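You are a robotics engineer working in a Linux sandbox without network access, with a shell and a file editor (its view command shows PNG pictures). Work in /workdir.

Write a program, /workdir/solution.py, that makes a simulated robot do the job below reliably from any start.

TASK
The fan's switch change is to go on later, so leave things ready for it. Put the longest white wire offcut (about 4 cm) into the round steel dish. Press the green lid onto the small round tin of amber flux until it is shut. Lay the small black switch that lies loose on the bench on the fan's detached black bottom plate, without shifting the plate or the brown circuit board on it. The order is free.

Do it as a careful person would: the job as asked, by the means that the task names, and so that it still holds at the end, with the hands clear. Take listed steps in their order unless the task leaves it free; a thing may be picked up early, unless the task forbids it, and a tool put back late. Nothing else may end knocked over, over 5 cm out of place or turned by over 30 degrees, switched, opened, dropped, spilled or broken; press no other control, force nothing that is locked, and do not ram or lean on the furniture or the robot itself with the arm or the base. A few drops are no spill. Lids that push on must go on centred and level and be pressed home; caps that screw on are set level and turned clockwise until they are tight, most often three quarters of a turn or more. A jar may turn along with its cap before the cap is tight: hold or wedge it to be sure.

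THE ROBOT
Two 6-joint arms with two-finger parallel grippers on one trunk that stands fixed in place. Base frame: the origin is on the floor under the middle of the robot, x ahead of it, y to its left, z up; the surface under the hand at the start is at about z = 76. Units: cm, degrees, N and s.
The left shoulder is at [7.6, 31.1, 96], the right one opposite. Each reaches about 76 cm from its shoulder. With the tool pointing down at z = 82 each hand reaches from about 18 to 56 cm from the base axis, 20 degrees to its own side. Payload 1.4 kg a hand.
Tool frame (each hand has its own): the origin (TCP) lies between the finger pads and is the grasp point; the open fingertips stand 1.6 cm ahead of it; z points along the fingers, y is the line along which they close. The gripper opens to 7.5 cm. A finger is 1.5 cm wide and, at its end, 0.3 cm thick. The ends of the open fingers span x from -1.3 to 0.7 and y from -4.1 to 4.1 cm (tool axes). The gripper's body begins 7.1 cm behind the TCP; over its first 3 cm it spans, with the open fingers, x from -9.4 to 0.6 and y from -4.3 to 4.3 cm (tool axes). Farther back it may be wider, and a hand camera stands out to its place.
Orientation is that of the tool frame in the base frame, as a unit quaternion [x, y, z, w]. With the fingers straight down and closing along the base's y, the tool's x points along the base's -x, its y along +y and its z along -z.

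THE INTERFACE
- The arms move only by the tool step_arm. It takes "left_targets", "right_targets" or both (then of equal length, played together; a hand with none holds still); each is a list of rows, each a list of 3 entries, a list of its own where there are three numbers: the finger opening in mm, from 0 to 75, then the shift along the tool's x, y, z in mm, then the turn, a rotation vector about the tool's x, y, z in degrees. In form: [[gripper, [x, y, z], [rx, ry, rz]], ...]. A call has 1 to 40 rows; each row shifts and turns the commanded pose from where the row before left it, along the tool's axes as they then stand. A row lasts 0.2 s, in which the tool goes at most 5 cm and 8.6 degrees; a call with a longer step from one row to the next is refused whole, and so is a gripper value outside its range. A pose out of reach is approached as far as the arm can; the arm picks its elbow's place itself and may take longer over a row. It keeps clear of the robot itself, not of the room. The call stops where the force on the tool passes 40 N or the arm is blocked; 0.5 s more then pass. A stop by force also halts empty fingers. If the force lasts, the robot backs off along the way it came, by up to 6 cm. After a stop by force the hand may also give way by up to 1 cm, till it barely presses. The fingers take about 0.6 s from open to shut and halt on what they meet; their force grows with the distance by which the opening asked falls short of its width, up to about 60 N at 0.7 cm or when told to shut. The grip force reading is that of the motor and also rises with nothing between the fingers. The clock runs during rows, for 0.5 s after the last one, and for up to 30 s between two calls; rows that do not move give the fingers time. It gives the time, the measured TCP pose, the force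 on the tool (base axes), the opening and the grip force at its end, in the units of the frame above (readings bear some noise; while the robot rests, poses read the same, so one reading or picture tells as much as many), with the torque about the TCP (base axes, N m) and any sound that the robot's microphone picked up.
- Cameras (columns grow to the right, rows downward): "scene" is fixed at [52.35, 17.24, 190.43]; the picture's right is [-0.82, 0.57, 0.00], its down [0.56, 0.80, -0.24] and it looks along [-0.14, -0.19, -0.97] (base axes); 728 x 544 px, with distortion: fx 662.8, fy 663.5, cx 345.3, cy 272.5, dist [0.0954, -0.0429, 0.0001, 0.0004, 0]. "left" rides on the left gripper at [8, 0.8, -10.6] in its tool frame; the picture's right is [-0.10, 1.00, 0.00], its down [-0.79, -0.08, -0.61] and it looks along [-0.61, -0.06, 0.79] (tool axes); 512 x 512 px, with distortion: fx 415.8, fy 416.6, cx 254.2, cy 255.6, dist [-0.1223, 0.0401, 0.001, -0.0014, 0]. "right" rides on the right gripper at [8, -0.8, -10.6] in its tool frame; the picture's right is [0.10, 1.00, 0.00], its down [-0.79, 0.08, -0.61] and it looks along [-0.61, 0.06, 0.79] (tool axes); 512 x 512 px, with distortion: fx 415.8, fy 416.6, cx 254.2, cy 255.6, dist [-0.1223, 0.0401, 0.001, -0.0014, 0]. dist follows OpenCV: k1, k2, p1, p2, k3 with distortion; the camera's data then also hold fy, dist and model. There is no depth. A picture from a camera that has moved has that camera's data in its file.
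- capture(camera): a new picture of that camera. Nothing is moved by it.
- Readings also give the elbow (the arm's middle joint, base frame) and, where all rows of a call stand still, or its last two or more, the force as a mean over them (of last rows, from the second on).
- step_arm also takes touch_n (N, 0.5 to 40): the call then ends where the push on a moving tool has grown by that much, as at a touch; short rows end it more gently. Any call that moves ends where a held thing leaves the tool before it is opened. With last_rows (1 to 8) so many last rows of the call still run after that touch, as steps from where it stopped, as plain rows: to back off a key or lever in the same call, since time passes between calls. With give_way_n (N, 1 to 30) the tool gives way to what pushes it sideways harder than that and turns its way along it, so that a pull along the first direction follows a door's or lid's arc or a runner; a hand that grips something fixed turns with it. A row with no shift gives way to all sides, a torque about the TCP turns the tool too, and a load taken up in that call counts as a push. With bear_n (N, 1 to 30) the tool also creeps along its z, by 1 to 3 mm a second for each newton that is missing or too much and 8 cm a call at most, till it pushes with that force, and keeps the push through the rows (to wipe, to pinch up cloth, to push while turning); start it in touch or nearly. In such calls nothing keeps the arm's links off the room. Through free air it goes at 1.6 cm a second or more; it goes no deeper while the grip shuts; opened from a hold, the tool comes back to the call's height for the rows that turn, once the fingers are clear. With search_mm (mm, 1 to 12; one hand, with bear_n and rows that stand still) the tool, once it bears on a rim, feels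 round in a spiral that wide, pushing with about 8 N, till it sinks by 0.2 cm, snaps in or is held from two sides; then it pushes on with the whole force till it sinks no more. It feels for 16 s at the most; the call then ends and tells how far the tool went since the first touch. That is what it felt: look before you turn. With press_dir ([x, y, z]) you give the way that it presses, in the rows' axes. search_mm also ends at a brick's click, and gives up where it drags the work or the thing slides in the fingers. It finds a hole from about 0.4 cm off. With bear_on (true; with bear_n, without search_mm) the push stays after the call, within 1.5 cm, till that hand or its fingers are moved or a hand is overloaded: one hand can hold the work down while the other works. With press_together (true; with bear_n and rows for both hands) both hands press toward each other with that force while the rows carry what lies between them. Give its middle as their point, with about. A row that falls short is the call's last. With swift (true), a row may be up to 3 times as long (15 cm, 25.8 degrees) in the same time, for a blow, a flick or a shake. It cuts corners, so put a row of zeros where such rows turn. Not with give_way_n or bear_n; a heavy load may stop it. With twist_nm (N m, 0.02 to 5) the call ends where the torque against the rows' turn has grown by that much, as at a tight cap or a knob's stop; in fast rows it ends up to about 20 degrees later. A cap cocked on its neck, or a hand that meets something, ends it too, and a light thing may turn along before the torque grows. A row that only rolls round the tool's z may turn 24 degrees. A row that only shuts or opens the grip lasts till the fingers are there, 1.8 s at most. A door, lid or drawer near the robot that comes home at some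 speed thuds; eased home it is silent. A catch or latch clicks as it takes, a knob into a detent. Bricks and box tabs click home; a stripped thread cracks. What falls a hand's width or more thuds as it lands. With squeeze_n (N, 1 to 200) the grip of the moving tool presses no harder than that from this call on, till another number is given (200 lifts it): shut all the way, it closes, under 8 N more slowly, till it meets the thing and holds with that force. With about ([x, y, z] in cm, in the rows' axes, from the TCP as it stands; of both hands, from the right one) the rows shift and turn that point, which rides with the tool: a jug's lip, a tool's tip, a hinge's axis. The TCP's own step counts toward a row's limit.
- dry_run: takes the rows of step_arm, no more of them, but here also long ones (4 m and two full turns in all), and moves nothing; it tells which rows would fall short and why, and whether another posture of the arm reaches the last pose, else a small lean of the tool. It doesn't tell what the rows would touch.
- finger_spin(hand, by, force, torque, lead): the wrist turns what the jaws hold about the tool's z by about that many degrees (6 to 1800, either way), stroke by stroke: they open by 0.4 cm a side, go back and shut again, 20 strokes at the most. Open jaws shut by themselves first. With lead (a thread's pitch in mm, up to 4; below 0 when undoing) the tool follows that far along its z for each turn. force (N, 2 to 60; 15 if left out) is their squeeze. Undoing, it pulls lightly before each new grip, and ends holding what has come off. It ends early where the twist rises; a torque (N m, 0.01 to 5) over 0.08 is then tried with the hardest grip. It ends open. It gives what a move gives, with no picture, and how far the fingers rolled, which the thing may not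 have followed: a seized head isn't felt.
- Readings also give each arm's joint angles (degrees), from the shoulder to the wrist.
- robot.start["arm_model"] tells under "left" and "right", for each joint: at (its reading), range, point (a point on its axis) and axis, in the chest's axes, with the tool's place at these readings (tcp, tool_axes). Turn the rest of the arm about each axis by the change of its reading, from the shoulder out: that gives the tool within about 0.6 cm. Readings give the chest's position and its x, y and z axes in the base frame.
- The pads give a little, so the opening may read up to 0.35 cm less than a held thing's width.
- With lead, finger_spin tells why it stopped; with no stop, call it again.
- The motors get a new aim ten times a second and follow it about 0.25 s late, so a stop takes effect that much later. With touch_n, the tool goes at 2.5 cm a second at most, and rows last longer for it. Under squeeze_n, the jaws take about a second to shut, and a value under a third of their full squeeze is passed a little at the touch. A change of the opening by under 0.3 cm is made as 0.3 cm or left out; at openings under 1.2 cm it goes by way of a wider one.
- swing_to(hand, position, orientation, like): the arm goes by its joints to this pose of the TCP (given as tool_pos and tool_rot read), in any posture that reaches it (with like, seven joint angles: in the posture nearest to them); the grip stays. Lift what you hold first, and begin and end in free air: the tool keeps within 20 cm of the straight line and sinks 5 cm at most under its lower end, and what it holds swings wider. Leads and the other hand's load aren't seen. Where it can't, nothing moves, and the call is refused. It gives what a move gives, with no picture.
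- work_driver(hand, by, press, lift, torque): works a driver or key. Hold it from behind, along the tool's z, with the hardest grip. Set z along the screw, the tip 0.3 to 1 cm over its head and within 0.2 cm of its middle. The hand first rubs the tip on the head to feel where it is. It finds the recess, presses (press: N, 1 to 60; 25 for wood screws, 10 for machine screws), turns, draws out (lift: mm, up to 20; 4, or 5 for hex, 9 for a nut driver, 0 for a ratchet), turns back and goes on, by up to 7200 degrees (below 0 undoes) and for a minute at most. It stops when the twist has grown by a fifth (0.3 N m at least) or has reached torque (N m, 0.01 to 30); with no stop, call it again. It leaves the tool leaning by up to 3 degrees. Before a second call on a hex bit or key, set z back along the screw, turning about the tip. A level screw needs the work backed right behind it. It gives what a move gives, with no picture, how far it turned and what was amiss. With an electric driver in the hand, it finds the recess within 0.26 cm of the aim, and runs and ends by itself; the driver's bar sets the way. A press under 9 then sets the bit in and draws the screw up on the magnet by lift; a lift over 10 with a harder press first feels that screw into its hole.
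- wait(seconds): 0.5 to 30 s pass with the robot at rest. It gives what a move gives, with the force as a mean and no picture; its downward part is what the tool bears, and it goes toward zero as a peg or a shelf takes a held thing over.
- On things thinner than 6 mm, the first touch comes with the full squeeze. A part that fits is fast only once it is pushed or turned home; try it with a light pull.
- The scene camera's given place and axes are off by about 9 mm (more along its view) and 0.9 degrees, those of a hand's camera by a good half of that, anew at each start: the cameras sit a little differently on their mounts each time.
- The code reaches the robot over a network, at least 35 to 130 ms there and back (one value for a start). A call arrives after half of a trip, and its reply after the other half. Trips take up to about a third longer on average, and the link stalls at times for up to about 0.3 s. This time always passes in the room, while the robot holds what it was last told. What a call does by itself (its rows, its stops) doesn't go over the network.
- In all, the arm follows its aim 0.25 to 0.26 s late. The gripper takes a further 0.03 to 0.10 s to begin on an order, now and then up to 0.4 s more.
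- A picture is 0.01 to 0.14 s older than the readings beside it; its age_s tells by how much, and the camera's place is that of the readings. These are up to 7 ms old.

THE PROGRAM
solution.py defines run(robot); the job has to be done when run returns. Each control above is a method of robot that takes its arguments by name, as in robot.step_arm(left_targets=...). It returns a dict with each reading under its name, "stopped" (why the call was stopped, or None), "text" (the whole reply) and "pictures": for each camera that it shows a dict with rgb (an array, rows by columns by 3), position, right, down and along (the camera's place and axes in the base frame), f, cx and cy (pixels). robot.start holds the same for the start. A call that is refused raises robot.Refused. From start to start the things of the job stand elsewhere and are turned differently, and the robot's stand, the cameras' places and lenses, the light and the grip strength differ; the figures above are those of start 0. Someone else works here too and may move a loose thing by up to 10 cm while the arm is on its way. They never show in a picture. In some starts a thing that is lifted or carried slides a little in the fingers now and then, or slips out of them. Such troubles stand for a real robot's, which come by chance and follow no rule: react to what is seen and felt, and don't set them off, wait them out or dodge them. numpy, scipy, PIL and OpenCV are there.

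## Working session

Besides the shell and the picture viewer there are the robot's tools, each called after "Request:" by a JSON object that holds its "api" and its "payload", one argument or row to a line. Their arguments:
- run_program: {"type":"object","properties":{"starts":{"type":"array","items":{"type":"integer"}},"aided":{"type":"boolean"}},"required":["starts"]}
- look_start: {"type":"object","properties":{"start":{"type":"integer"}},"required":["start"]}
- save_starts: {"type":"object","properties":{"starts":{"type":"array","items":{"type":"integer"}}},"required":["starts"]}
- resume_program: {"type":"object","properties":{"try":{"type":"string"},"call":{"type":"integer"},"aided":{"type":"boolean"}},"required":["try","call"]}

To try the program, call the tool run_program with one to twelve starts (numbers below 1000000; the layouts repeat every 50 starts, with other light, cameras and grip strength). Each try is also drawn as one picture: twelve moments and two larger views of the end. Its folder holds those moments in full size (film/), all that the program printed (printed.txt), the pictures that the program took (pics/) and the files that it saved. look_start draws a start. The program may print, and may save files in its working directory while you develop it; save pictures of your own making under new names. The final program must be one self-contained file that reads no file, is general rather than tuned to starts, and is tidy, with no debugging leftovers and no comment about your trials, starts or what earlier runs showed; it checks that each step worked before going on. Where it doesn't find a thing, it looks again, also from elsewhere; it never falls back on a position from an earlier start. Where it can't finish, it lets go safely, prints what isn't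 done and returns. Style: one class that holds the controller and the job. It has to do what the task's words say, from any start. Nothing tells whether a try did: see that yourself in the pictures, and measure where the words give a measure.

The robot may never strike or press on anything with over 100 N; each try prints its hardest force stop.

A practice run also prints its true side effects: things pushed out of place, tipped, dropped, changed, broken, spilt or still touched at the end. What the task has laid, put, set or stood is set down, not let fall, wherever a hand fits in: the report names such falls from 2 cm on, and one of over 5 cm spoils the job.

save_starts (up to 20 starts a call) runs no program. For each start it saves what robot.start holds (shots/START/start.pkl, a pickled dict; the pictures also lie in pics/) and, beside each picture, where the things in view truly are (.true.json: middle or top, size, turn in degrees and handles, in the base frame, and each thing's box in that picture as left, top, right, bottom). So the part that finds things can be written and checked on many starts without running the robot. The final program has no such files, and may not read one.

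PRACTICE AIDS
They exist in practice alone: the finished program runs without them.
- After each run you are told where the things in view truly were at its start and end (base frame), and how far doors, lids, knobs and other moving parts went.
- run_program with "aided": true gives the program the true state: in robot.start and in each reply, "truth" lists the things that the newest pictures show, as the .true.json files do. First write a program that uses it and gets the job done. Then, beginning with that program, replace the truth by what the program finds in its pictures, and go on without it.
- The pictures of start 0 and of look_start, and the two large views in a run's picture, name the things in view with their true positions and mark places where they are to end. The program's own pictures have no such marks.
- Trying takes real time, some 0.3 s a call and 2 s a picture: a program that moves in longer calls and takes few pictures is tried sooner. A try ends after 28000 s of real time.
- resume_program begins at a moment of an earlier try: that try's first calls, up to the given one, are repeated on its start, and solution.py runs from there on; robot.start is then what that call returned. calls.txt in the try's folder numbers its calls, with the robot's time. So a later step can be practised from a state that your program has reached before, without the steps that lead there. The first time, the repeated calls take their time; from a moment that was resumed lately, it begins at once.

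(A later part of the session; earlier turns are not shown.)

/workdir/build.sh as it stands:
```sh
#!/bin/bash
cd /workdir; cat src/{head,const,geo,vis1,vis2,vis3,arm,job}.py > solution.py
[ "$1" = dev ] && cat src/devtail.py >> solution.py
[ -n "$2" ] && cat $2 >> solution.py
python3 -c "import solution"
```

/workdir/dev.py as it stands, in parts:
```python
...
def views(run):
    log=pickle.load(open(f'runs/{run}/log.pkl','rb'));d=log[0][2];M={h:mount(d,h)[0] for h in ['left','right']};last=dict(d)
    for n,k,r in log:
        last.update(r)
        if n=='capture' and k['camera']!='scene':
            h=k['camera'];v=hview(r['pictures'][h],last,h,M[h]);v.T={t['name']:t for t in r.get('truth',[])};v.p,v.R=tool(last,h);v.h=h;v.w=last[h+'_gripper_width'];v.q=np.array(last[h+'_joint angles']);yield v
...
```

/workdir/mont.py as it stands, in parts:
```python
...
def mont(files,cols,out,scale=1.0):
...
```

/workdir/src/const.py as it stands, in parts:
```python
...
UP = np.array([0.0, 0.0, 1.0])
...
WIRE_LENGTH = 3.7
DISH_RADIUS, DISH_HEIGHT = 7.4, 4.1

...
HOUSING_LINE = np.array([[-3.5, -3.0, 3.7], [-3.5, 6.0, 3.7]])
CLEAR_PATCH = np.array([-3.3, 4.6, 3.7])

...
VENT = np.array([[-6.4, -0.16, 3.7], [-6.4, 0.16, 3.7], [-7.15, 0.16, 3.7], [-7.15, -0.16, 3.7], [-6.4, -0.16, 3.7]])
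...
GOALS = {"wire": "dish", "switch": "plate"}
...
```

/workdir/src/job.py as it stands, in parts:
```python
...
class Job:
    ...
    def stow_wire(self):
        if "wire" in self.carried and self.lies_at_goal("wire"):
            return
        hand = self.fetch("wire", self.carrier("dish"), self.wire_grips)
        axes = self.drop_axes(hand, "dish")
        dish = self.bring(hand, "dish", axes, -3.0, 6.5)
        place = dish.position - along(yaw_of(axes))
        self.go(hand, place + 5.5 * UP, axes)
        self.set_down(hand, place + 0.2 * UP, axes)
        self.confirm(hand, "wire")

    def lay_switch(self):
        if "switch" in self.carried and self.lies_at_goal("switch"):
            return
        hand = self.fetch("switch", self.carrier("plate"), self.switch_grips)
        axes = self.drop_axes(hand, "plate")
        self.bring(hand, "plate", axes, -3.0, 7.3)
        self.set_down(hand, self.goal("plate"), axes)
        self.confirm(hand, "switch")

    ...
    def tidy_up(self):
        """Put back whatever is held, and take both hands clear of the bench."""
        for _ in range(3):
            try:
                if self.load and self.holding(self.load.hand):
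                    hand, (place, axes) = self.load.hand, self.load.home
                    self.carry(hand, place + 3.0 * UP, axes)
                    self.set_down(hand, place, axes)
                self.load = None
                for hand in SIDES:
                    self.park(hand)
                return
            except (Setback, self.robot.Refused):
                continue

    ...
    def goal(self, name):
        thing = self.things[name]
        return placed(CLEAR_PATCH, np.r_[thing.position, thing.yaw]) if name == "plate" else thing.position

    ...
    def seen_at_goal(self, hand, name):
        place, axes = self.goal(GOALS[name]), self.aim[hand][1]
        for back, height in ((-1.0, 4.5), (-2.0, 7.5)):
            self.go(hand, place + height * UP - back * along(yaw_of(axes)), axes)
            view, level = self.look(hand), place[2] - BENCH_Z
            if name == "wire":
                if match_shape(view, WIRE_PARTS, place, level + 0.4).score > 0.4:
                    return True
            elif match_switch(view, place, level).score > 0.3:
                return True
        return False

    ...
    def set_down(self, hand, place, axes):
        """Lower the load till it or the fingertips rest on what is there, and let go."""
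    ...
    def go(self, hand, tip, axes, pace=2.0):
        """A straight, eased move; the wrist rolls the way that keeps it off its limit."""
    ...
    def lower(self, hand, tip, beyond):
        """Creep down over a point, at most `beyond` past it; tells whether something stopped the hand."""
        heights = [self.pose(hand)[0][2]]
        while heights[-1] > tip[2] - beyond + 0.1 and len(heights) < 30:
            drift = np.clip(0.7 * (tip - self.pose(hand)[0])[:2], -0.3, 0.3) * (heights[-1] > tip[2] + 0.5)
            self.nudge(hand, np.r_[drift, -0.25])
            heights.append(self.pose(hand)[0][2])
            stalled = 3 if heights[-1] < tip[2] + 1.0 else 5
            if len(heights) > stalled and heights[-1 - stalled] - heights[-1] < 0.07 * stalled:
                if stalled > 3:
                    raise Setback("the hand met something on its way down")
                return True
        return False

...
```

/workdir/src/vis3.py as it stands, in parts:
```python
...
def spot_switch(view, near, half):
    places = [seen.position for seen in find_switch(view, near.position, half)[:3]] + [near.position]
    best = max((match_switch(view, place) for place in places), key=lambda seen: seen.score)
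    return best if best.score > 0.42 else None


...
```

```bash
cd /workdir && cat src/vis2.py src/devtail.py dev.py lg.py mont.py
```

```text
def plan_view(view, centre, half, cell, height):
    """The picture laid flat on the level `height` over the bench; rows run along x, columns along y."""
    xs, ys = (c + np.arange(-h, h + cell / 2, cell) for c, h in zip(centre[:2], np.broadcast_to(half, 2)))
    grid = np.stack(np.meshgrid(xs, ys, [BENCH_Z + height], indexing="ij"), axis=-1)[:, :, 0]
    pixels = project(view, grid)
    return SimpleNamespace(rgb=sample(view.rgb, pixels), seen=in_sight(view, pixels), grid=grid, cell=cell)


def stencil(plan, reach):
    span = np.arange(-round(reach / plan.cell), round(reach / plan.cell) + 1) * plan.cell
    return np.meshgrid(span, span, indexing="ij")


def mean_over(plan, image, shape, least=0.4):
    """The mean of the seen part of an image under a shape, at every place; NaN where too little is seen."""
    kernel, seen = (shape / shape.sum()).astype(np.float32), plan.seen.astype(np.float32)
    share = cv2.filter2D(seen, -1, kernel, borderType=cv2.BORDER_CONSTANT)
    total = cv2.filter2D(image.astype(np.float32) * seen, -1, kernel, borderType=cv2.BORDER_CONSTANT)
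    return np.where(share > least, total / np.maximum(share, least), np.nan)


def disc_and_surround(plan, image, radius, ring):
    """The mean over a disc, and the highest mean among eight sectors of a ring round it."""
    u, v = stencil(plan, ring[1])
    distance, sector = np.hypot(u, v), np.floor(np.arctan2(v, u) / (np.pi / 4)) % 8
    around = [mean_over(plan, image, (distance > ring[0]) & (distance < ring[1]) & (sector == k)) for k in range(8)]
    return mean_over(plan, image, distance < radius), np.fmax.reduce(around)


def edge_field(plan, faint, blur=0.8):
    """Each cell's edge direction as a doubled angle, so that it doesn't matter which side is brighter."""
    image = cv2.GaussianBlur(np.log(plan.rgb + 10), (0, 0), blur)
    gx, gy = cv2.Sobel(image, cv2.CV_32F, 0, 1) / 8, cv2.Sobel(image, cv2.CV_32F, 1, 0) / 8
    weight = plan.seen / ((gx * gx + gy * gy).mean(axis=2) + faint ** 2)
    return [(part.mean(axis=2) * weight).astype(np.float32) for part in (gx * gx - gy * gy, 2 * gx * gy)]


def outline_score(plan, field, points, normals):
    """At every place: how well the edges follow an outline laid there (1 at best)."""
    cells = np.round(points[:, :2] / plan.cell).astype(int)
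    pad, doubled = np.abs(cells).max(), 2 * np.arctan2(normals[:, 1], normals[:, 0])
    score = 0.0
    for part, weights in zip(field, (np.cos(doubled), np.sin(doubled))):
        kernel = np.zeros((2 * pad + 1, 2 * pad + 1), np.float32)
        np.add.at(kernel, tuple((cells + pad).T), weights / len(points))
        score = score + cv2.filter2D(part, -1, kernel, borderType=cv2.BORDER_CONSTANT)
    return score


def peaks(plan, score, least, apart=3.0, count=5):
    """The best places of a score map, best first."""
    score, found = np.nan_to_num(score, nan=-9.0), []
    while len(found) < count and score.max() > least:
        place = plan.grid[np.unravel_index(score.argmax(), score.shape)]
        found.append(sighting(place, score=score.max()))
        score[np.linalg.norm(plan.grid - place, axis=-1) < apart] = -9.0
    return found


def sighting(position, yaw=0.0, score=0.0, foot=BENCH_Z, tilt=(0.0, 0.0)):
    """Where a thing stands (z is that of its foot), its heading, how it seems tilted and how well it was seen."""
    return SimpleNamespace(position=np.array([position[0], position[1], foot]), yaw=float(yaw), score=float(score),
                           tilt=np.array([tilt[0], tilt[1], 0.0]))


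def find_lid(view, centre, half):
    plan = plan_view(view, centre, half, 0.2, 0.6)
    red, green, blue = np.log(plan.rgb + 15).transpose(2, 0, 1)
    inside, around = disc_and_surround(plan, np.minimum(green - red, 3 * (green - blue)).clip(-0.1, 0.35), 2.7, (3.3, 4.3))
    return peaks(plan, inside - around, 0.08)


def find_tin(view, centre, half):
    """Round, amber things of the tin's size; glare can wash the amber out."""
    plan = plan_view(view, centre, np.add(half, 3.0), 0.2, RIM_HEIGHT)
    red, green, blue = np.log(plan.rgb + 15).transpose(2, 0, 1)
    inside, around = disc_and_surround(plan, np.minimum(red - blue, 2 * (green - blue)).clip(0.0, 0.6), 2.4, (2.9, 3.9))
    warm = disc_and_surround(plan, red - green, 2.4, (2.9, 3.9))[0] > 0.0
    rim = circle(np.zeros(5), RIM_RADIUS)[0]
    return peaks(plan, warm * (outline_score(plan, edge_field(plan, 0.08), rim, rim) + 0.5 * (inside - around)), 0.4)


def odd_size(plan, width):
    return 2 * int(width / plan.cell / 2) + 1


def find_wire(view, centre, half):
    """Straight pale bars of the offcut's length and thickness."""
    plan = plan_view(view, centre, half, 0.08, 0.25)
    image = cv2.GaussianBlur(np.log(plan.rgb[..., 1:].mean(axis=2) + 15), (0, 0), 0.8)
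    ridge = cv2.morphologyEx(image, cv2.MORPH_TOPHAT, cv2.getStructuringElement(cv2.MORPH_ELLIPSE, (odd_size(plan, 1.0),) * 2))
    crest = cv2.dilate(ridge, np.ones((odd_size(plan, 1.2),) * 2, np.uint8))
    count, labels, stats, _ = cv2.connectedComponentsWithStats(((ridge > 0.45 * crest) & (ridge > 0.08) & plan.seen).astype(np.uint8))
    found = []
    for label in np.flatnonzero(np.abs(stats[:, cv2.CC_STAT_AREA] * plan.cell ** 2 - 1.7) < 1.0):
        points = plan.grid[labels == label][:, :2]
        spread, directions = np.linalg.eigh(np.cov(points.T))
        width, length = np.sqrt(12 * spread)
        if abs(length - WIRE_LENGTH) < 0.7 and 0.25 < width < 0.7:
            found.append(sighting(points.mean(axis=0), heading(directions[:, 1]), ridge[labels == label].mean()))
    return sorted(found, key=lambda seen: -seen.score)


def find_switch(view, centre, half):
    """Small things that stand out from the bare bench all round them."""
    plan = plan_view(view, centre, np.add(half, 3.0), 0.15, 0.6)
    grey = cv2.GaussianBlur(plan.rgb.mean(axis=2), (0, 0), 0.7)
    ground = cv2.medianBlur(np.where(plan.seen, grey, np.median(grey[plan.seen]) if plan.seen.any() else 0).astype(np.uint8), odd_size(plan, 4.0))
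    contrast = np.abs(np.log((grey + 10) / (ground + 10.0)))
    inside, around = disc_and_surround(plan, (contrast - 0.15).clip(0, 0.5), 1.4, (2.0, 3.0))
    score = inside.clip(0, 0.12) + 0.1 * inside - 4 * around
    return peaks(plan, np.where((np.abs(plan.grid[..., :2] - centre[:2]) <= half).all(axis=-1), score, 0), 0.01, count=8)


def placed(points, x):
    """Points of a model that stands at x[:3] and heads x[3] degrees."""
    return x[:3] + np.asarray(points, float) @ turn(np.radians(x[3]) * UP).T


def shape_outline(view, parts, place, yaw):
    """The edges of convex parts as this camera sees them on the level of `place`, and their normals."""
    lines = []
    for part in parts:
        corners = placed(part, np.r_[place, yaw])
        flat = view.place + (corners - view.place) * ((place[2] - view.place[2]) / (corners[:, 2:] - view.place[2]))
        hull = cv2.convexHull((flat - place)[:, :2].astype(np.float32))[:, 0]
        lines.append(polyline(np.vstack([hull, hull[:1]]), 0.08))
    points, tangents = (np.vstack(part) for part in zip(*lines))
    return points, tangents[:, ::-1] * [1, -1]


def match_shape(view, parts, place, height):
    """Place and heading of a small thing whose middle lies `height` over the bench, seen from close by."""
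    plan = plan_view(view, place, 3.8, 0.045, height)
    field, middle = edge_field(plan, 0.025, 1.0), np.r_[place[:2], BENCH_Z + height]
    found = [sighting(place)]
    for yaw in range(-180, 180, 5):
        for seen in peaks(plan, outline_score(plan, field, *shape_outline(view, parts, middle, yaw)), 0.0, count=1):
            found.append(sighting(seen.position, yaw, seen.score))
    return max(found, key=lambda seen: seen.score)


def match_switch(view, place, level=0.0):
    dipped = [part @ turn([0.0, np.radians(SWITCH_DIP), 0.0]).T for part in SWITCH_PARTS]
    return match_shape(view, dipped, place, level + SWITCH_MIDDLE)


def find_dish(view, centre, half):
    """Round rims of the dish's size."""
    plan = plan_view(view, centre, np.add(half, DISH_RADIUS), 0.2, DISH_HEIGHT)
    rim = circle(np.zeros(5), DISH_RADIUS)[0]
    return peaks(plan, outline_score(plan, edge_field(plan, 0.04), rim, rim), 0.3, apart=8.0)


def find_plate(view, centre, half):
    """The black plate by its outline; the brown board on it tells which way round it lies."""
    plan = plan_view(view, centre, np.add(half, 11.0), 0.3, PLATE_OUTLINE[0, 2])
    field, (points, tangents) = edge_field(plan, 0.12), polyline(PLATE_OUTLINE, 0.3)
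    found = []
    for yaw in range(-180, 180, 3):
        pose = np.array([0, 0, 0, yaw])
        score = outline_score(plan, field, placed(points, pose), placed(np.cross(tangents, UP), pose))
        for seen in peaks(plan, score, 0.35, count=1):
            marks = [sample(view.rgb, project(view, placed(polyline(line, 0.2)[0], np.r_[seen.position, yaw])))
                     for line in (BOARD_LINE, HOUSING_LINE)]
            brown, black = (np.median(np.log((rgb[:, 0] + 10) / (rgb[:, 1] + 10))) for rgb in marks)
            found.append(sighting(seen.position, yaw, seen.score + np.clip(brown - black, -0.15, 0.15)))
    return sorted(found, key=lambda seen: -seen.score)[:1]


def match_housing(view, plate):
    """The plate's pose from close by, by its housing's edges and vents; their size tells how far off they are."""
    middle = np.array([-6.0, 0.0, CLEAR_PATCH[2]])
    lines = [polyline(HOUSING_EDGE, 0.15)] + [polyline(VENT + [0, y, 0], 0.08) for y in VENTS]
    points, tangents = (np.vstack(part) for part in zip(*lines))
    found = [sighting(plate.position, plate.yaw)]
    for rise in np.arange(-1.5, 1.6, 0.25):
        plan = plan_view(view, placed(middle, np.r_[plate.position, plate.yaw]), 12.0, 0.1, middle[2] + rise)
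        field = edge_field(plan, 0.05, 0.6)
        for yaw in plate.yaw + np.arange(-12, 13, 3):
            pose = np.array([0, 0, 0, yaw])
            score = outline_score(plan, field, placed(points - middle, pose), placed(np.cross(tangents, UP), pose))
            for seen in peaks(plan, score, 0.0, count=1):
                found.append(sighting(seen.position - placed(middle, pose), yaw, seen.score, BENCH_Z + rise))
    return max(found, key=lambda seen: seen.score)


import pickle, traceback, functools, time
np.set_printoptions(precision=2, suppress=True, linewidth=250)
class _Rec:
    def __init__(s, robot):
        s.r = robot; s.start = robot.start; s.Refused = robot.Refused; s.log = [('start', {}, dict(robot.start))]; s.truth = {}; s.t = 0; s.npic = 0
        s.f = open('trace.txt', 'w')
    def p(s, *a): print('%6.1f #%d' % (s.t, len(s.log) - 1), *a, file=s.f, flush=True)
    def __getattr__(s, name):
        def call(**k):
            try: r = getattr(s.r, name)(**k)
            except s.Refused as e:
                s.p('REFUSED', name, e); raise
            s.log.append((name, k, dict(r))); s.t = r.get('time_s', s.t)
            for t in r.get('truth') or []: s.truth[t['name']] = t
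            extra = [l for l in r['text'].split('\n') if name == 'step_arm' and not l.startswith(('left_', 'right_', 'time', 'chest', 'left j', 'right j'))]
            if extra: s.p('   !!', extra)
            return r
        return call
_N = {'wire': 'white wire offcut', 'lid': 'flux tin lid', 'tin': 'flux tin', 'switch': 'new power switch', 'dish': 'screw dish', 'plate': 'fan bottom plate'}
def _fmt(x):
    if isinstance(x, SimpleNamespace) and hasattr(x, 'score'): return '%s y%.0f s%.2f%s' % (x.position, x.yaw, x.score, ' t%s' % np.degrees(x.tilt[:2]) if x.tilt.any() else '')
    if isinstance(x, SimpleNamespace): return 'view'
    if isinstance(x, np.ndarray) and x.shape == (3, 3): return '<%.0f,%.0f,%.0f>' % (yaw_of(x), pitch_of(x), np.degrees(np.arcsin(x[2, 1])))
    if isinstance(x, np.ndarray) and x.size > 9 or callable(x): return '..'
    if isinstance(x, float): return '%.2f' % x
    return str(x)
def run(robot):
    R = _Rec(robot); notes = []; t0 = time.time()
    def wrap_(n, f):
        @functools.wraps(f)
        def g(self, *a, **k):
            try: r = f(self, *a, **k)
            except Exception as e:
                if not getattr(e, 'told', 0):
                    e.told = 1; R.p('XX', n, repr(e)); notes.append('%d:%s' % (len(R.log) - 1, str(e)[:45]))
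                raise
            h = a[0] if a and isinstance(a[0], str) and a[0] in SIDES else None; x = ''
            if h: x = 'tip %s lag %s w %.2f g %.0f F %s' % (self.pose(h)[0], self.pose(h)[0] - self.aim[h][0], self.width(h), self.reading[h + '_grasp_force'], self.reading[h + '_wrist_force'])
            if n == 'sight' and _N[a[1]] in R.truth: t = R.truth[_N[a[1]]]; x += ' TRUE %s y%s t%s' % (t['centre'], t['yaw'], t['tilt'])
            if n in ('lid_in_hand', 'release', 'lower', 'press_lid') and 'flux tin lid' in R.truth and 'flux tin' in R.truth and gap(np.array(R.truth['flux tin lid']['centre']), np.array(R.truth['flux tin']['centre'])) < 4:
                x += ' TRUE lid-tin %s t%s' % (np.subtract(R.truth['flux tin lid']['centre'], R.truth['flux tin']['centre']), R.truth['flux tin lid']['tilt'])
            if n == 'survey': x = '; '.join('%s %s' % (k_, _fmt(v)) for k_, v in self.things.items())
            if n == 'relay': notes.append('relay')
            R.p(n, *[_fmt(v) for v in a], '->', _fmt(r), x)
            return r
        return g
    for n in ['survey', 'sight', 'choose', 'lower', 'grip', 'grasp', 'release', 'lid_in_hand', 'press_lid', 'seat_lid', 'seen_at_goal', 'search', 'relay', 'carry', 'settle', 'stow_wire', 'lay_switch', 'shut_tin', 'park']:
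        if hasattr(Job, n): setattr(Job, n, wrap_(n, getattr(Job, n)))
    try: Job(R).run()
    except Exception: traceback.print_exc(file=R.f); print('CRASH', traceback.format_exc()[-300:])
    finally:
        print(notes, 't', R.t, 'calls', len(R.log), 'real %.0f' % (time.time() - t0)); R.f.close(); pickle.dump(R.log, open('log.pkl', 'wb'))
import pickle,json,glob,sys
for f in ['head','const','geo','vis1']+[x for x in ['vis2','vis3','arm','job'] if glob.glob(f'src/{x}.py')]: exec(compile(open(f'/workdir/src/{f}.py').read(),f,'exec'))
from mont import mont
np.set_printoptions(precision=2,suppress=True,linewidth=200)
def tool(r,h):return np.array(r[h+'_tool_pos']),Rotation.from_quat(r[h+'_tool_rot']).as_matrix()
def mount(d,h):
    v=make_view(d['pictures'][h]);p,R=tool(d,h);v.place=R.T@(v.place-p);v.axes=R.T@v.axes
    return fit_camera_mount(v,d[h+'_gripper_width'])
def hview(pic,r,h,m):
    v=make_view(pic);p,R=tool(r,h);v.place=p+R@m.place;v.axes=R@m.axes;hide_gripper(v,p,R,r[h+'_gripper_width']);return v
def views(run):
    log=pickle.load(open(f'runs/{run}/log.pkl','rb'));d=log[0][2];M={h:mount(d,h)[0] for h in ['left','right']};last=dict(d)
    for n,k,r in log:
        last.update(r)
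        if n=='capture' and k['camera']!='scene':
            h=k['camera'];v=hview(r['pictures'][h],last,h,M[h]);v.T={t['name']:t for t in r.get('truth',[])};v.p,v.R=tool(last,h);v.h=h;v.w=last[h+'_gripper_width'];v.q=np.array(last[h+'_joint angles']);yield v
def draw(v,*pts,s=2):
    im=v.rgb[...,::-1].copy();im[v.hidden>0]*=[1.5,1,1];im=cv2.resize(im.clip(0,255).astype(np.uint8),None,fx=s,fy=s,interpolation=cv2.INTER_CUBIC)
    for P in pts:
        for u in np.reshape(P,(-1,2)):cv2.circle(im,(int((u[0]+.5)*s),int((u[1]+.5)*s)),1,(0,0,255),-1)
    return im
import pickle,sys,numpy as np
from scipy.spatial.transform import Rotation
np.set_printoptions(precision=2,suppress=True,linewidth=200)
L=pickle.load(open(f'runs/{sys.argv[1]}/log.pkl','rb'))
for i in range(int(sys.argv[2]),int(sys.argv[3])+1):
    n,k,r=L[i]
    if n!='step_arm':print(i,n,k);continue
    h=[x for x in k if 'targets' in x][0].split('_')[0];R=Rotation.from_quat(r[h+'_tool_rot']).as_matrix()
    T=[(t['name'][:10],t['centre'],t['tilt']) for t in r.get('truth',[]) if len(sys.argv)>4 and t['name'].endswith(sys.argv[4])]
    print(i,h[0],'d',R@np.sum([x[1] for x in k[h+'_targets']],0)/10,'tip',r[h+'_tool_pos']+1.6*R[:,2],'F',r[h+'_wrist_force'],'w',r[h+'_gripper_width'],r['stopped'] or '',r.get('heard') or '',*T)
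import sys,cv2,numpy as np
def mont(files,cols,out,scale=1.0):
    ims=[cv2.imread(f) if isinstance(f,str) else f for f in files]
    ims=[cv2.resize(i,None,fx=scale,fy=scale,interpolation=cv2.INTER_AREA if scale<1 else cv2.INTER_CUBIC) for i in ims]
    h=max(i.shape[0] for i in ims);w=max(i.shape[1] for i in ims)
    rows=(len(ims)+cols-1)//cols
    M=np.zeros((rows*h,cols*w,3),np.uint8)
    for k,i in enumerate(ims):
        r,c=divmod(k,cols);M[r*h:r*h+i.shape[0],c*w:c*w+i.shape[1]]=i
    cv2.imwrite(out,M)
if __name__=='__main__':
    mont(sys.argv[4:],int(sys.argv[1]),sys.argv[3],float(sys.argv[2]))
```

```bash
cd /workdir && ls runs && cut -c1-230 runs/008_start2/trace.txt | sed -n 1,60p
```

```text
003_start0
004_start0
005_start0
006_start0
007_start15
007_start2
007_start23
007_start38
008_start2
   3.2 #1 park left -> None tip [24.81 47.8  98.41] lag [-0.19 -0.2   0.01] w 7.51 g 0 F [-1.2, -4.1, -2.0]
   6.6 #2 park right -> None tip [ 24.94 -47.88  98.36] lag [-0.06  0.12 -0.04] w 7.51 g 0 F [-1.9, 3.9, -4.0]
   6.6 #3 survey -> None plate [ 59.9 -10.1  76. ] y21 s0.89; dish [54.6 23.2 76. ] y0 s0.83; tin [28.6  9.4 76. ] y0 s0.97; lid [27.4 -4.4 76. ] y0 s0.42; wire [34.57 16.68 76.  ] y-152 s0.61; switch [ 31.   -14.05  76.  ] y0 s0.
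   6.6 #3 choose left wire [34.57 16.68 85.  ] .. .. -> <-25,-0,0> tip [24.81 47.82 98.42] lag [-0.19 -0.18  0.02] w 7.51 g 0 F [-1.9, -1.7, -1.9]
  12.2 #6 sight left wire 6.00 -> [35.65 15.03 76.  ] y-152 s0.69 tip [34.77 16.64 85.42] lag [ 0.2  -0.04  0.42] w 7.51 g 0 F [0.1, 0.5, 2.2] TRUE [35.2, 15.5, 76.2] y28.0 t0
  12.2 #6 choose left wire [35.65 15.03 76.  ] .. .. -> <28,8,0> tip [34.77 16.64 85.42] lag [ 0.2  -0.04  0.42] w 7.51 g 0 F [0.1, 0.5, 2.2]
  15.4 #8 sight left wire 2.50 -> [35.77 15.2  76.  ] y-151 s0.77 tip [35.66 15.11 83.82] lag [ 0.02  0.07 -0.18] w 1.97 g 0 F [1.7, -1.0, -0.1] TRUE [35.2, 15.5, 76.2] y28.0 t0
  16.7 #10 sight left wire 2.50 -> [35.58 15.2  76.  ] y-151 s0.79 tip [35.97 15.   79.79] lag [ 0.2  -0.2   0.39] w 1.97 g 0 F [0.0, -1.8, 2.6] TRUE [35.2, 15.5, 76.2] y28.0 t0
  17.9 #12 sight left wire 2.50 -> [35.51 15.18 76.  ] y-151 s0.81 tip [35.71 15.08 77.71] lag [ 0.13 -0.13  0.41] w 1.97 g 0 F [-0.7, -0.3, 2.2] TRUE [35.2, 15.5, 76.2] y28.0 t0
  25.4 #21 lower left [35.51 15.18 76.  ] 1.50 -> True tip [35.5  15.21 76.11] lag [ 0.22 -0.15  1.06] w 1.97 g 0 F [-0.9, -0.4, 6.7]
  25.4 #22 sight left wire 2.50 -0.02 -> [35.41 15.16 76.  ] y-152 s0.77 tip [35.5  15.21 76.11] lag [ 0.22 -0.15  1.06] w 1.97 g 0 F [-0.9, -0.4, 6.7] TRUE [35.2, 15.5, 76.2] y28.0 t0
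  27.4 #24 grip left 1.40 -> None tip [35.52 15.18 76.15] lag [ 0.24 -0.19  0.5 ] w 1.36 g 0 F [-0.5, -0.5, 1.5]
  29.2 #25 grip left 0.00 15.00 -> None tip [35.54 15.16 76.15] lag [ 0.27 -0.2   0.5 ] w 0.32 g 18 F [-1.1, 0.3, 1.7]
  30.4 #26 grasp left wire <28,8,0> -> None tip [34.94 15.49 78.15] lag [-0.33  0.12 -0.5 ] w 0.32 g 18 F [2.7, -2.7, -3.4]
  30.4 #26 choose left dish [57.15 21.3  76.  ] .. .. -> <-10,16,0> tip [34.94 15.49 78.15] lag [-0.33  0.12 -0.5 ] w 0.32 g 18 F [2.7, -2.7, -3.4]
  34.7 #29 carry left [52.72 22.05 82.5 ] <-10,16,0> -> None tip [52.83 21.96 82.85] lag [ 0.11 -0.09  0.35] w 0.32 g 18 F [-5.2, 0.1, 0.2]
  34.7 #30 sight left dish 5.00 -> [55.47 21.75 76.  ] y0 s0.64 tip [52.83 21.96 82.85] lag [ 0.11 -0.09  0.35] w 0.32 g 18 F [-5.2, 0.1, 0.2] TRUE [55.0, 22.0, 78.1] y-90.0 t0
  42.8 #39 XX lower Setback('the hand met something on its way down')
  47.8 #42 carry left [35.5  15.22 79.16] <28,8,-0> -> None tip [35.76 15.22 79.65] lag [0.26 0.   0.49] w 0.32 g 18 F [0.1, 0.7, 2.3]
  58.0 #54 lower left [35.5  15.22 76.16] 1.50 -> True tip [35.46 15.18 76.21] lag [ 0.23 -0.09  1.15] w 0.32 g 18 F [-1.5, 1.8, 6.9]
  60.5 #56 grip left 1.72 200.00 -> None tip [35.5  15.23 76.29] lag [ 0.27 -0.04  0.73] w 1.74 g 0 F [-0.7, 0.0, 0.4]
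  61.9 #57 release left -> None tip [34.99 15.47 78.61] lag [-0.24  0.2  -0.44] w 1.74 g 0 F [0.3, 0.4, -2.3]
  66.3 #59 park left -> None tip [25.04 47.85 98.46] lag [ 0.04 -0.15  0.06] w 7.48 g 0 F [-2.6, -3.8, -3.5]
  66.3 #59 park right -> None tip [ 24.99 -48.01  98.44] lag [-0.01 -0.01  0.04] w 7.51 g 0 F [-1.3, 1.1, -1.0]
  66.3 #60 survey -> None plate [ 59.9 -10.1  76. ] y21 s0.89; dish [54.6 23.2 76. ] y0 s0.83; tin [28.6  9.4 76. ] y0 s0.97; lid [27.4 -4.4 76. ] y0 s0.42; wire [34.55 16.75 76.  ] y-153 s0.63; switch [ 31.   -14.05  76.  ] y0 s0
  66.3 #60 choose left dish [56.09 22.99 76.  ] .. .. -> <-8,16,0> tip [25.04 47.85 98.46] lag [ 0.04 -0.15  0.06] w 7.48 g 0 F [-2.6, -3.8, -3.5]
  72.3 #63 sight left dish 6.00 -> [55.4 21.8 76. ] y0 s0.66 tip [52.73 23.17 83.84] lag [ 0.13 -0.03  0.84] w 7.48 g 0 F [-3.4, 1.3, 1.3] TRUE [55.0, 22.0, 78.1] y-90.0 t0
  73.7 #65 seen_at_goal left wire -> True tip [56.53 21.68 81.17] lag [0.14 0.02 0.67] w 7.48 g 0 F [-10.3, 2.4, -0.4]
  73.7 #65 stow_wire -> None 
  78.9 #67 park left -> None tip [24.99 47.77 97.94] lag [-0.01 -0.23 -0.46] w 7.48 g 0 F [-2.2, -3.6, -4.1]
  78.9 #67 park right -> None tip [ 25.   -48.02  98.44] lag [-0.   -0.02  0.04] w 7.51 g 0 F [-1.0, 0.7, -0.3]
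  78.9 #68 survey -> None plate [ 59.9 -10.1  76. ] y21 s0.89; dish [54.6 23.2 76. ] y0 s0.83; tin [28.6  9.4 76. ] y0 s0.97; lid [27.4 -4.4 76. ] y0 s0.42; wire [34.56 16.75 76.  ] y-153 s0.63; switch [ 31.   -14.05  76.  ] y0 s0
  78.9 #68 choose right switch [ 31.   -14.05  85.  ] .. .. -> <33,0,0> tip [ 25.   -48.02  98.44] lag [-0.   -0.02  0.04] w 7.51 g 0 F [-1.0, 0.7, -0.3]
  84.5 #71 sight right switch 6.00 -> [ 30.98 -14.33  76.  ] y-25 s0.69 tip [ 31.11 -13.91  85.32] lag [0.11 0.14 0.32] w 7.51 g 0 F [2.1, -0.1, 2.1] TRUE [31.0, -14.7, 76.7] y-24.0 t16
  84.5 #71 choose right switch [ 30.98 -14.33  76.  ] .. .. -> <-25,8,-0> tip [ 31.11 -13.91  85.32] lag [0.11 0.14 0.32] w 7.51 g 0 F [2.1, -0.1, 2.1]
  88.5 #73 sight right switch 2.50 -> [ 31.27 -14.62  76.  ] y-25 s0.69 tip [ 30.84 -14.31  83.82] lag [-0.14  0.02 -0.18] w 3.16 g 0 F [4.3, 2.1, -0.5] TRUE [31.0, -14.7, 76.7] y-24.0 t16
  90.4 #75 XX sight Setback("the switch isn't where it was")
  90.4 #75 park left -> None tip [25.05 47.84 98.04] lag [ 0.05 -0.16 -0.36] w 7.48 g 0 F [0.6, 0.1, -1.6]
  95.2 #77 park right -> None tip [ 24.93 -47.93  98.33] lag [-0.07  0.07 -0.07] w 7.51 g 0 F [-3.1, 3.9, -2.4]
  95.2 #78 survey -> None plate [ 59.9 -10.1  76. ] y21 s0.89; dish [54.6 23.2 76. ] y0 s0.83; tin [28.6  9.4 76. ] y0 s0.97; lid [27.4 -4.4 76. ] y0 s0.42; wire [34.55 16.75 76.  ] y-153 s0.63; switch [ 37.6  -14.95  76.  ] y0 s0
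  95.2 #78 choose right switch [ 37.6  -14.95  85.  ] .. .. -> <26,0,0> tip [ 24.93 -47.93  98.33] lag [-0.07  0.07 -0.07] w 7.51 g 0 F [-3.1, 3.9, -2.4]
 101.1 #81 sight right switch 6.00 -> [ 38.43 -15.08  76.  ] y-105 s0.63 tip [ 37.86 -14.87  85.53] lag [0.26 0.08 0.53] w 7.51 g 0 F [2.9, 0.5, 1.7] TRUE [38.3, -15.4, 76.7] y-104.0 t16
 101.1 #81 choose right switch [ 38.43 -15.08  76.  ] .. .. -> <75,15,0> tip [ 37.86 -14.87  85.53] lag [0.26 0.08 0.53] w 7.51 g 0 F [2.9, 0.5, 1.7]
 105.1 #83 sight right switch 2.50 -> [ 38.3  -15.09  76.  ] y-105 s0.67 tip [ 38.42 -15.07  83.79] lag [-0.01  0.01 -0.21] w 3.22 g 0 F [3.1, 2.4, -0.7] TRUE [38.3, -15.4, 76.7] y-104.0 t16
 106.9 #85 sight right switch 2.50 -> [ 38.31 -15.11  76.  ] y-105 s0.64 tip [ 38.49 -15.16  81.08] lag [ 0.19 -0.07  0.58] w 3.22 g 0 F [-0.3, -0.3, 1.9] TRUE [38.3, -15.4, 76.7] y-104.0 t16
 108.7 #87 sight right switch 2.50 -> [ 38.29 -15.13  76.  ] y-105 s0.59 tip [ 38.46 -15.13  78.99] lag [ 0.15 -0.02  0.59] w 3.22 g 0 F [1.3, 0.4, 1.6] TRUE [38.3, -15.4, 76.7] y-104.0 t16
 120.9 #101 lower right [ 38.29 -15.13  76.  ] 1.50 -> True tip [ 38.29 -15.14  76.13] lag [0.29 0.   1.23] w 3.22 g 0 F [-1.5, -1.3, 7.3]
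 120.9 #102 sight right switch 2.50 -0.10 -> [ 38.27 -15.01  76.  ] y70 s0.42 tip [ 38.29 -15.14  76.13] lag [0.29 0.   1.23] w 3.22 g 0 F [-1.5, -1.3, 7.3] TRUE [38.3, -15.4, 76.7] y-104.0 t16
 123.5 #104 grip right 2.20 -> None tip [ 38.08 -15.15  76.17] lag [ 0.07 -0.01  0.67] w 2.23 g 0 F [-2.1, -0.4, 2.8]
 125.5 #105 grip right 0.00 15.00 -> None tip [ 37.9  -15.09  76.13] lag [-0.11  0.05  0.63] w 1.33 g 13 F [-2.6, -0.1, 3.0]
 126.7 #106 grasp right switch <75,15,0> -> None tip [ 37.75 -15.12  78.07] lag [-0.25  0.02 -0.43] w 1.33 g 14 F [-0.7, -1.0, -1.8]
 126.7 #106 choose right plate [57.37 -6.49 79.7 ] .. .. -> <25,28,0> tip [ 37.75 -15.12  78.07] lag [-0.25  0.02 -0.43] w 1.33 g 14 F [-0.7, -1.0, -1.8]
 131.4 #109 carry right [53.28 -8.36 83.3 ] <25,28,0> -> None tip [53.35 -8.51 83.78] lag [ 0.07 -0.15  0.48] w 1.33 g 13 F [-3.8, -1.7, -0.3]
 131.4 #110 sight right plate 5.00 -> [ 60.53 -10.83  76.  ] y21 s0.56 tip [53.35 -8.51 83.78] lag [ 0.07 -0.15  0.48] w 1.33 g 13 F [-3.8, -1.7, -0.3] TRUE [60.4, -11.4, 78.7] y-68.0 t0
 141.3 #120 lower right [55.81 -7.71 79.7 ] 1.50 -> True tip [56.08 -7.56 80.53] lag [0.55 0.5  1.43] w 1.33 g 14 F [1.6, 1.6, 4.4]
 143.5 #122 grip right 2.73 200.00 -> None tip [56.12 -7.59 80.57] lag [0.59 0.47 0.97] w 2.73 g 0 F [-2.0, -0.4, 0.5]
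 144.9 #123 release right -> None tip [55.22 -8.03 82.12] lag [-0.3   0.02 -0.98] w 2.73 g 0 F [0.0, 0.6, -2.5]
 145.8 #125 seen_at_goal right switch -> True tip [56.97 -7.21 85.26] lag [0.25 0.09 1.06] w 2.73 g 0 F [-7.3, -2.9, 0.5]
 145.8 #125 lay_switch -> None 
 145.8 #125 park left -> None tip [25.08 47.91 98.2 ] lag [ 0.08 -0.09 -0.2 ] w 7.48 g 0 F [1.5, 0.4, 0.0]
```

```bash
cd /workdir && rm -f v/*.png; ls runs/008_start2 | head; ls runs/008_start2/pics | grep png | tr '\n' ' '; cat > t13.py <<'E'
from dev import *
V=list(views('008_start2'))
print(len(V))
mont([v.rgb[...,::-1].astype(np.uint8) for v in (V[5],V[7])],2,'v/a.png',1.5)
E
python3 t13.py
```

```text
calls.txt
film
film.png
log.pkl
pics
printed.txt
solution.py
trace.txt
000_left.png 000_right.png 000_scene.png 004_scene.png 008_left.png 010_left.png 012_left.png 015_left.png 026_left.png 036_left.png 071_scene.png 075_left.png 077_left.png 081_scene.png 085_right.png 087_right.png 090_right.png 093_scene.png 097_right.png 099_right.png 102_right.png 104_right.png 121_right.png 130_right.png 147_right.png 151_scene.png 154_left.png 157_left.png 159_left.png 161_left.png 174_left.png 183_left.png 185_left.png 188_left.png 192_left.png 209_left.png 28
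```

View /workdir/v/a.png

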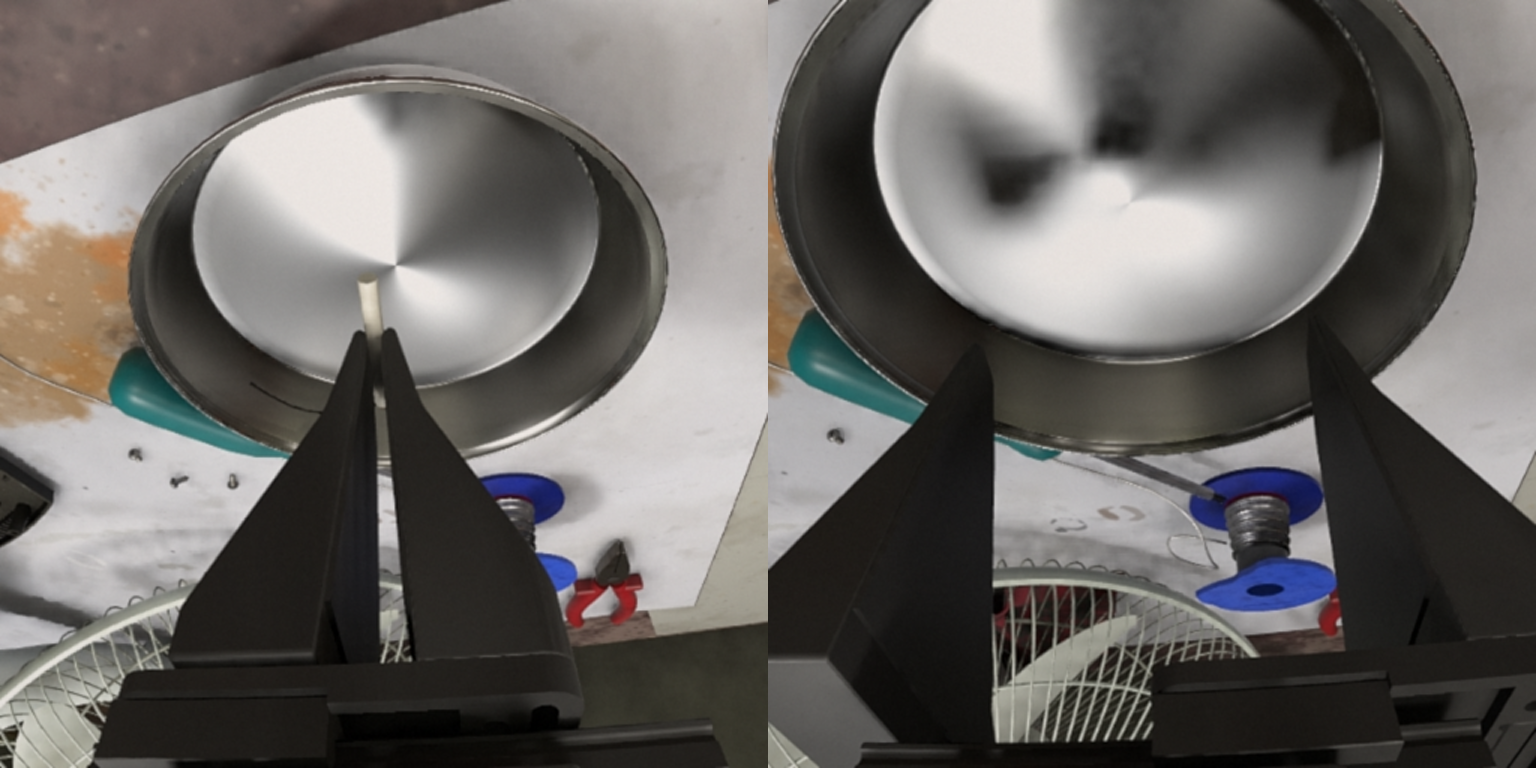

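```bash
cd /workdir && python3 - <<'E'
import re
def sub(f,a,b,n=1):
    s=open(f).read(); assert a in s,(f,a); open(f,'w').write(s.replace(a,b,n))
sub('src/const.py','DISH_RADIUS, DISH_HEIGHT = 7.4, 4.1','DISH_RADIUS, DISH_HEIGHT, DISH_FLOOR = 7.4, 4.1, 1.5')
sub('src/const.py','CLEAR_PATCH = np.array([-3.3, 4.6, 3.7])','CLEAR_PATCH = np.array([-3.3, 4.6, 4.0])')
sub('src/vis2.py','middle = np.array([-6.0, 0.0, CLEAR_PATCH[2]])','middle = np.array([-6.0, 0.0, VENT[0, 2]])')
sub('src/job.py','''        self.go(hand, place + 5.5 * UP, axes)
        self.set_down(hand, place + 0.2 * UP, axes)''','''        self.go(hand, place + 6.0 * UP, axes)
        self.set_down(hand, place + (DISH_FLOOR + 0.2) * UP, axes)''')
sub('src/job.py','self.set_down(hand, self.goal("plate"), axes)','self.set_down(hand, self.goal("plate") + 0.3 * UP, axes)')
sub('src/job.py','''if name == "plate" else thing.position''','''if name == "plate" else thing.position''')
sub('src/job.py','''        place, axes = self.goal(GOALS[name]), self.aim[hand][1]
''','''        place, axes = self.goal(GOALS[name]) + (name == "wire") * DISH_FLOOR * UP, self.aim[hand][1]
''')
sub('src/job.py','level + 0.4).score > 0.4','level + 0.25).score > 0.55')
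sub('src/job.py','''                self.set_down(hand, place, axes)
                self.load = None''','''                self.set_down(hand, place, axes)
                self.load = None''') if 0 else None
sub('src/job.py','''                    hand, (place, axes) = self.load.hand, self.load.home
''','''                    hand, (place, axes) = self.load.hand, self.load.home
                    self.carried.discard(self.load.name)
''')
sub('src/job.py','stalled = 3 if heights[-1] < tip[2] + 1.0 else 5','stalled = 3 if heights[-1] < tip[2] + 1.2 else 5')
sub('src/vis3.py','best.score > 0.42','best.score > 0.36')
E
./build.sh dev
```

```text
(no output)
```

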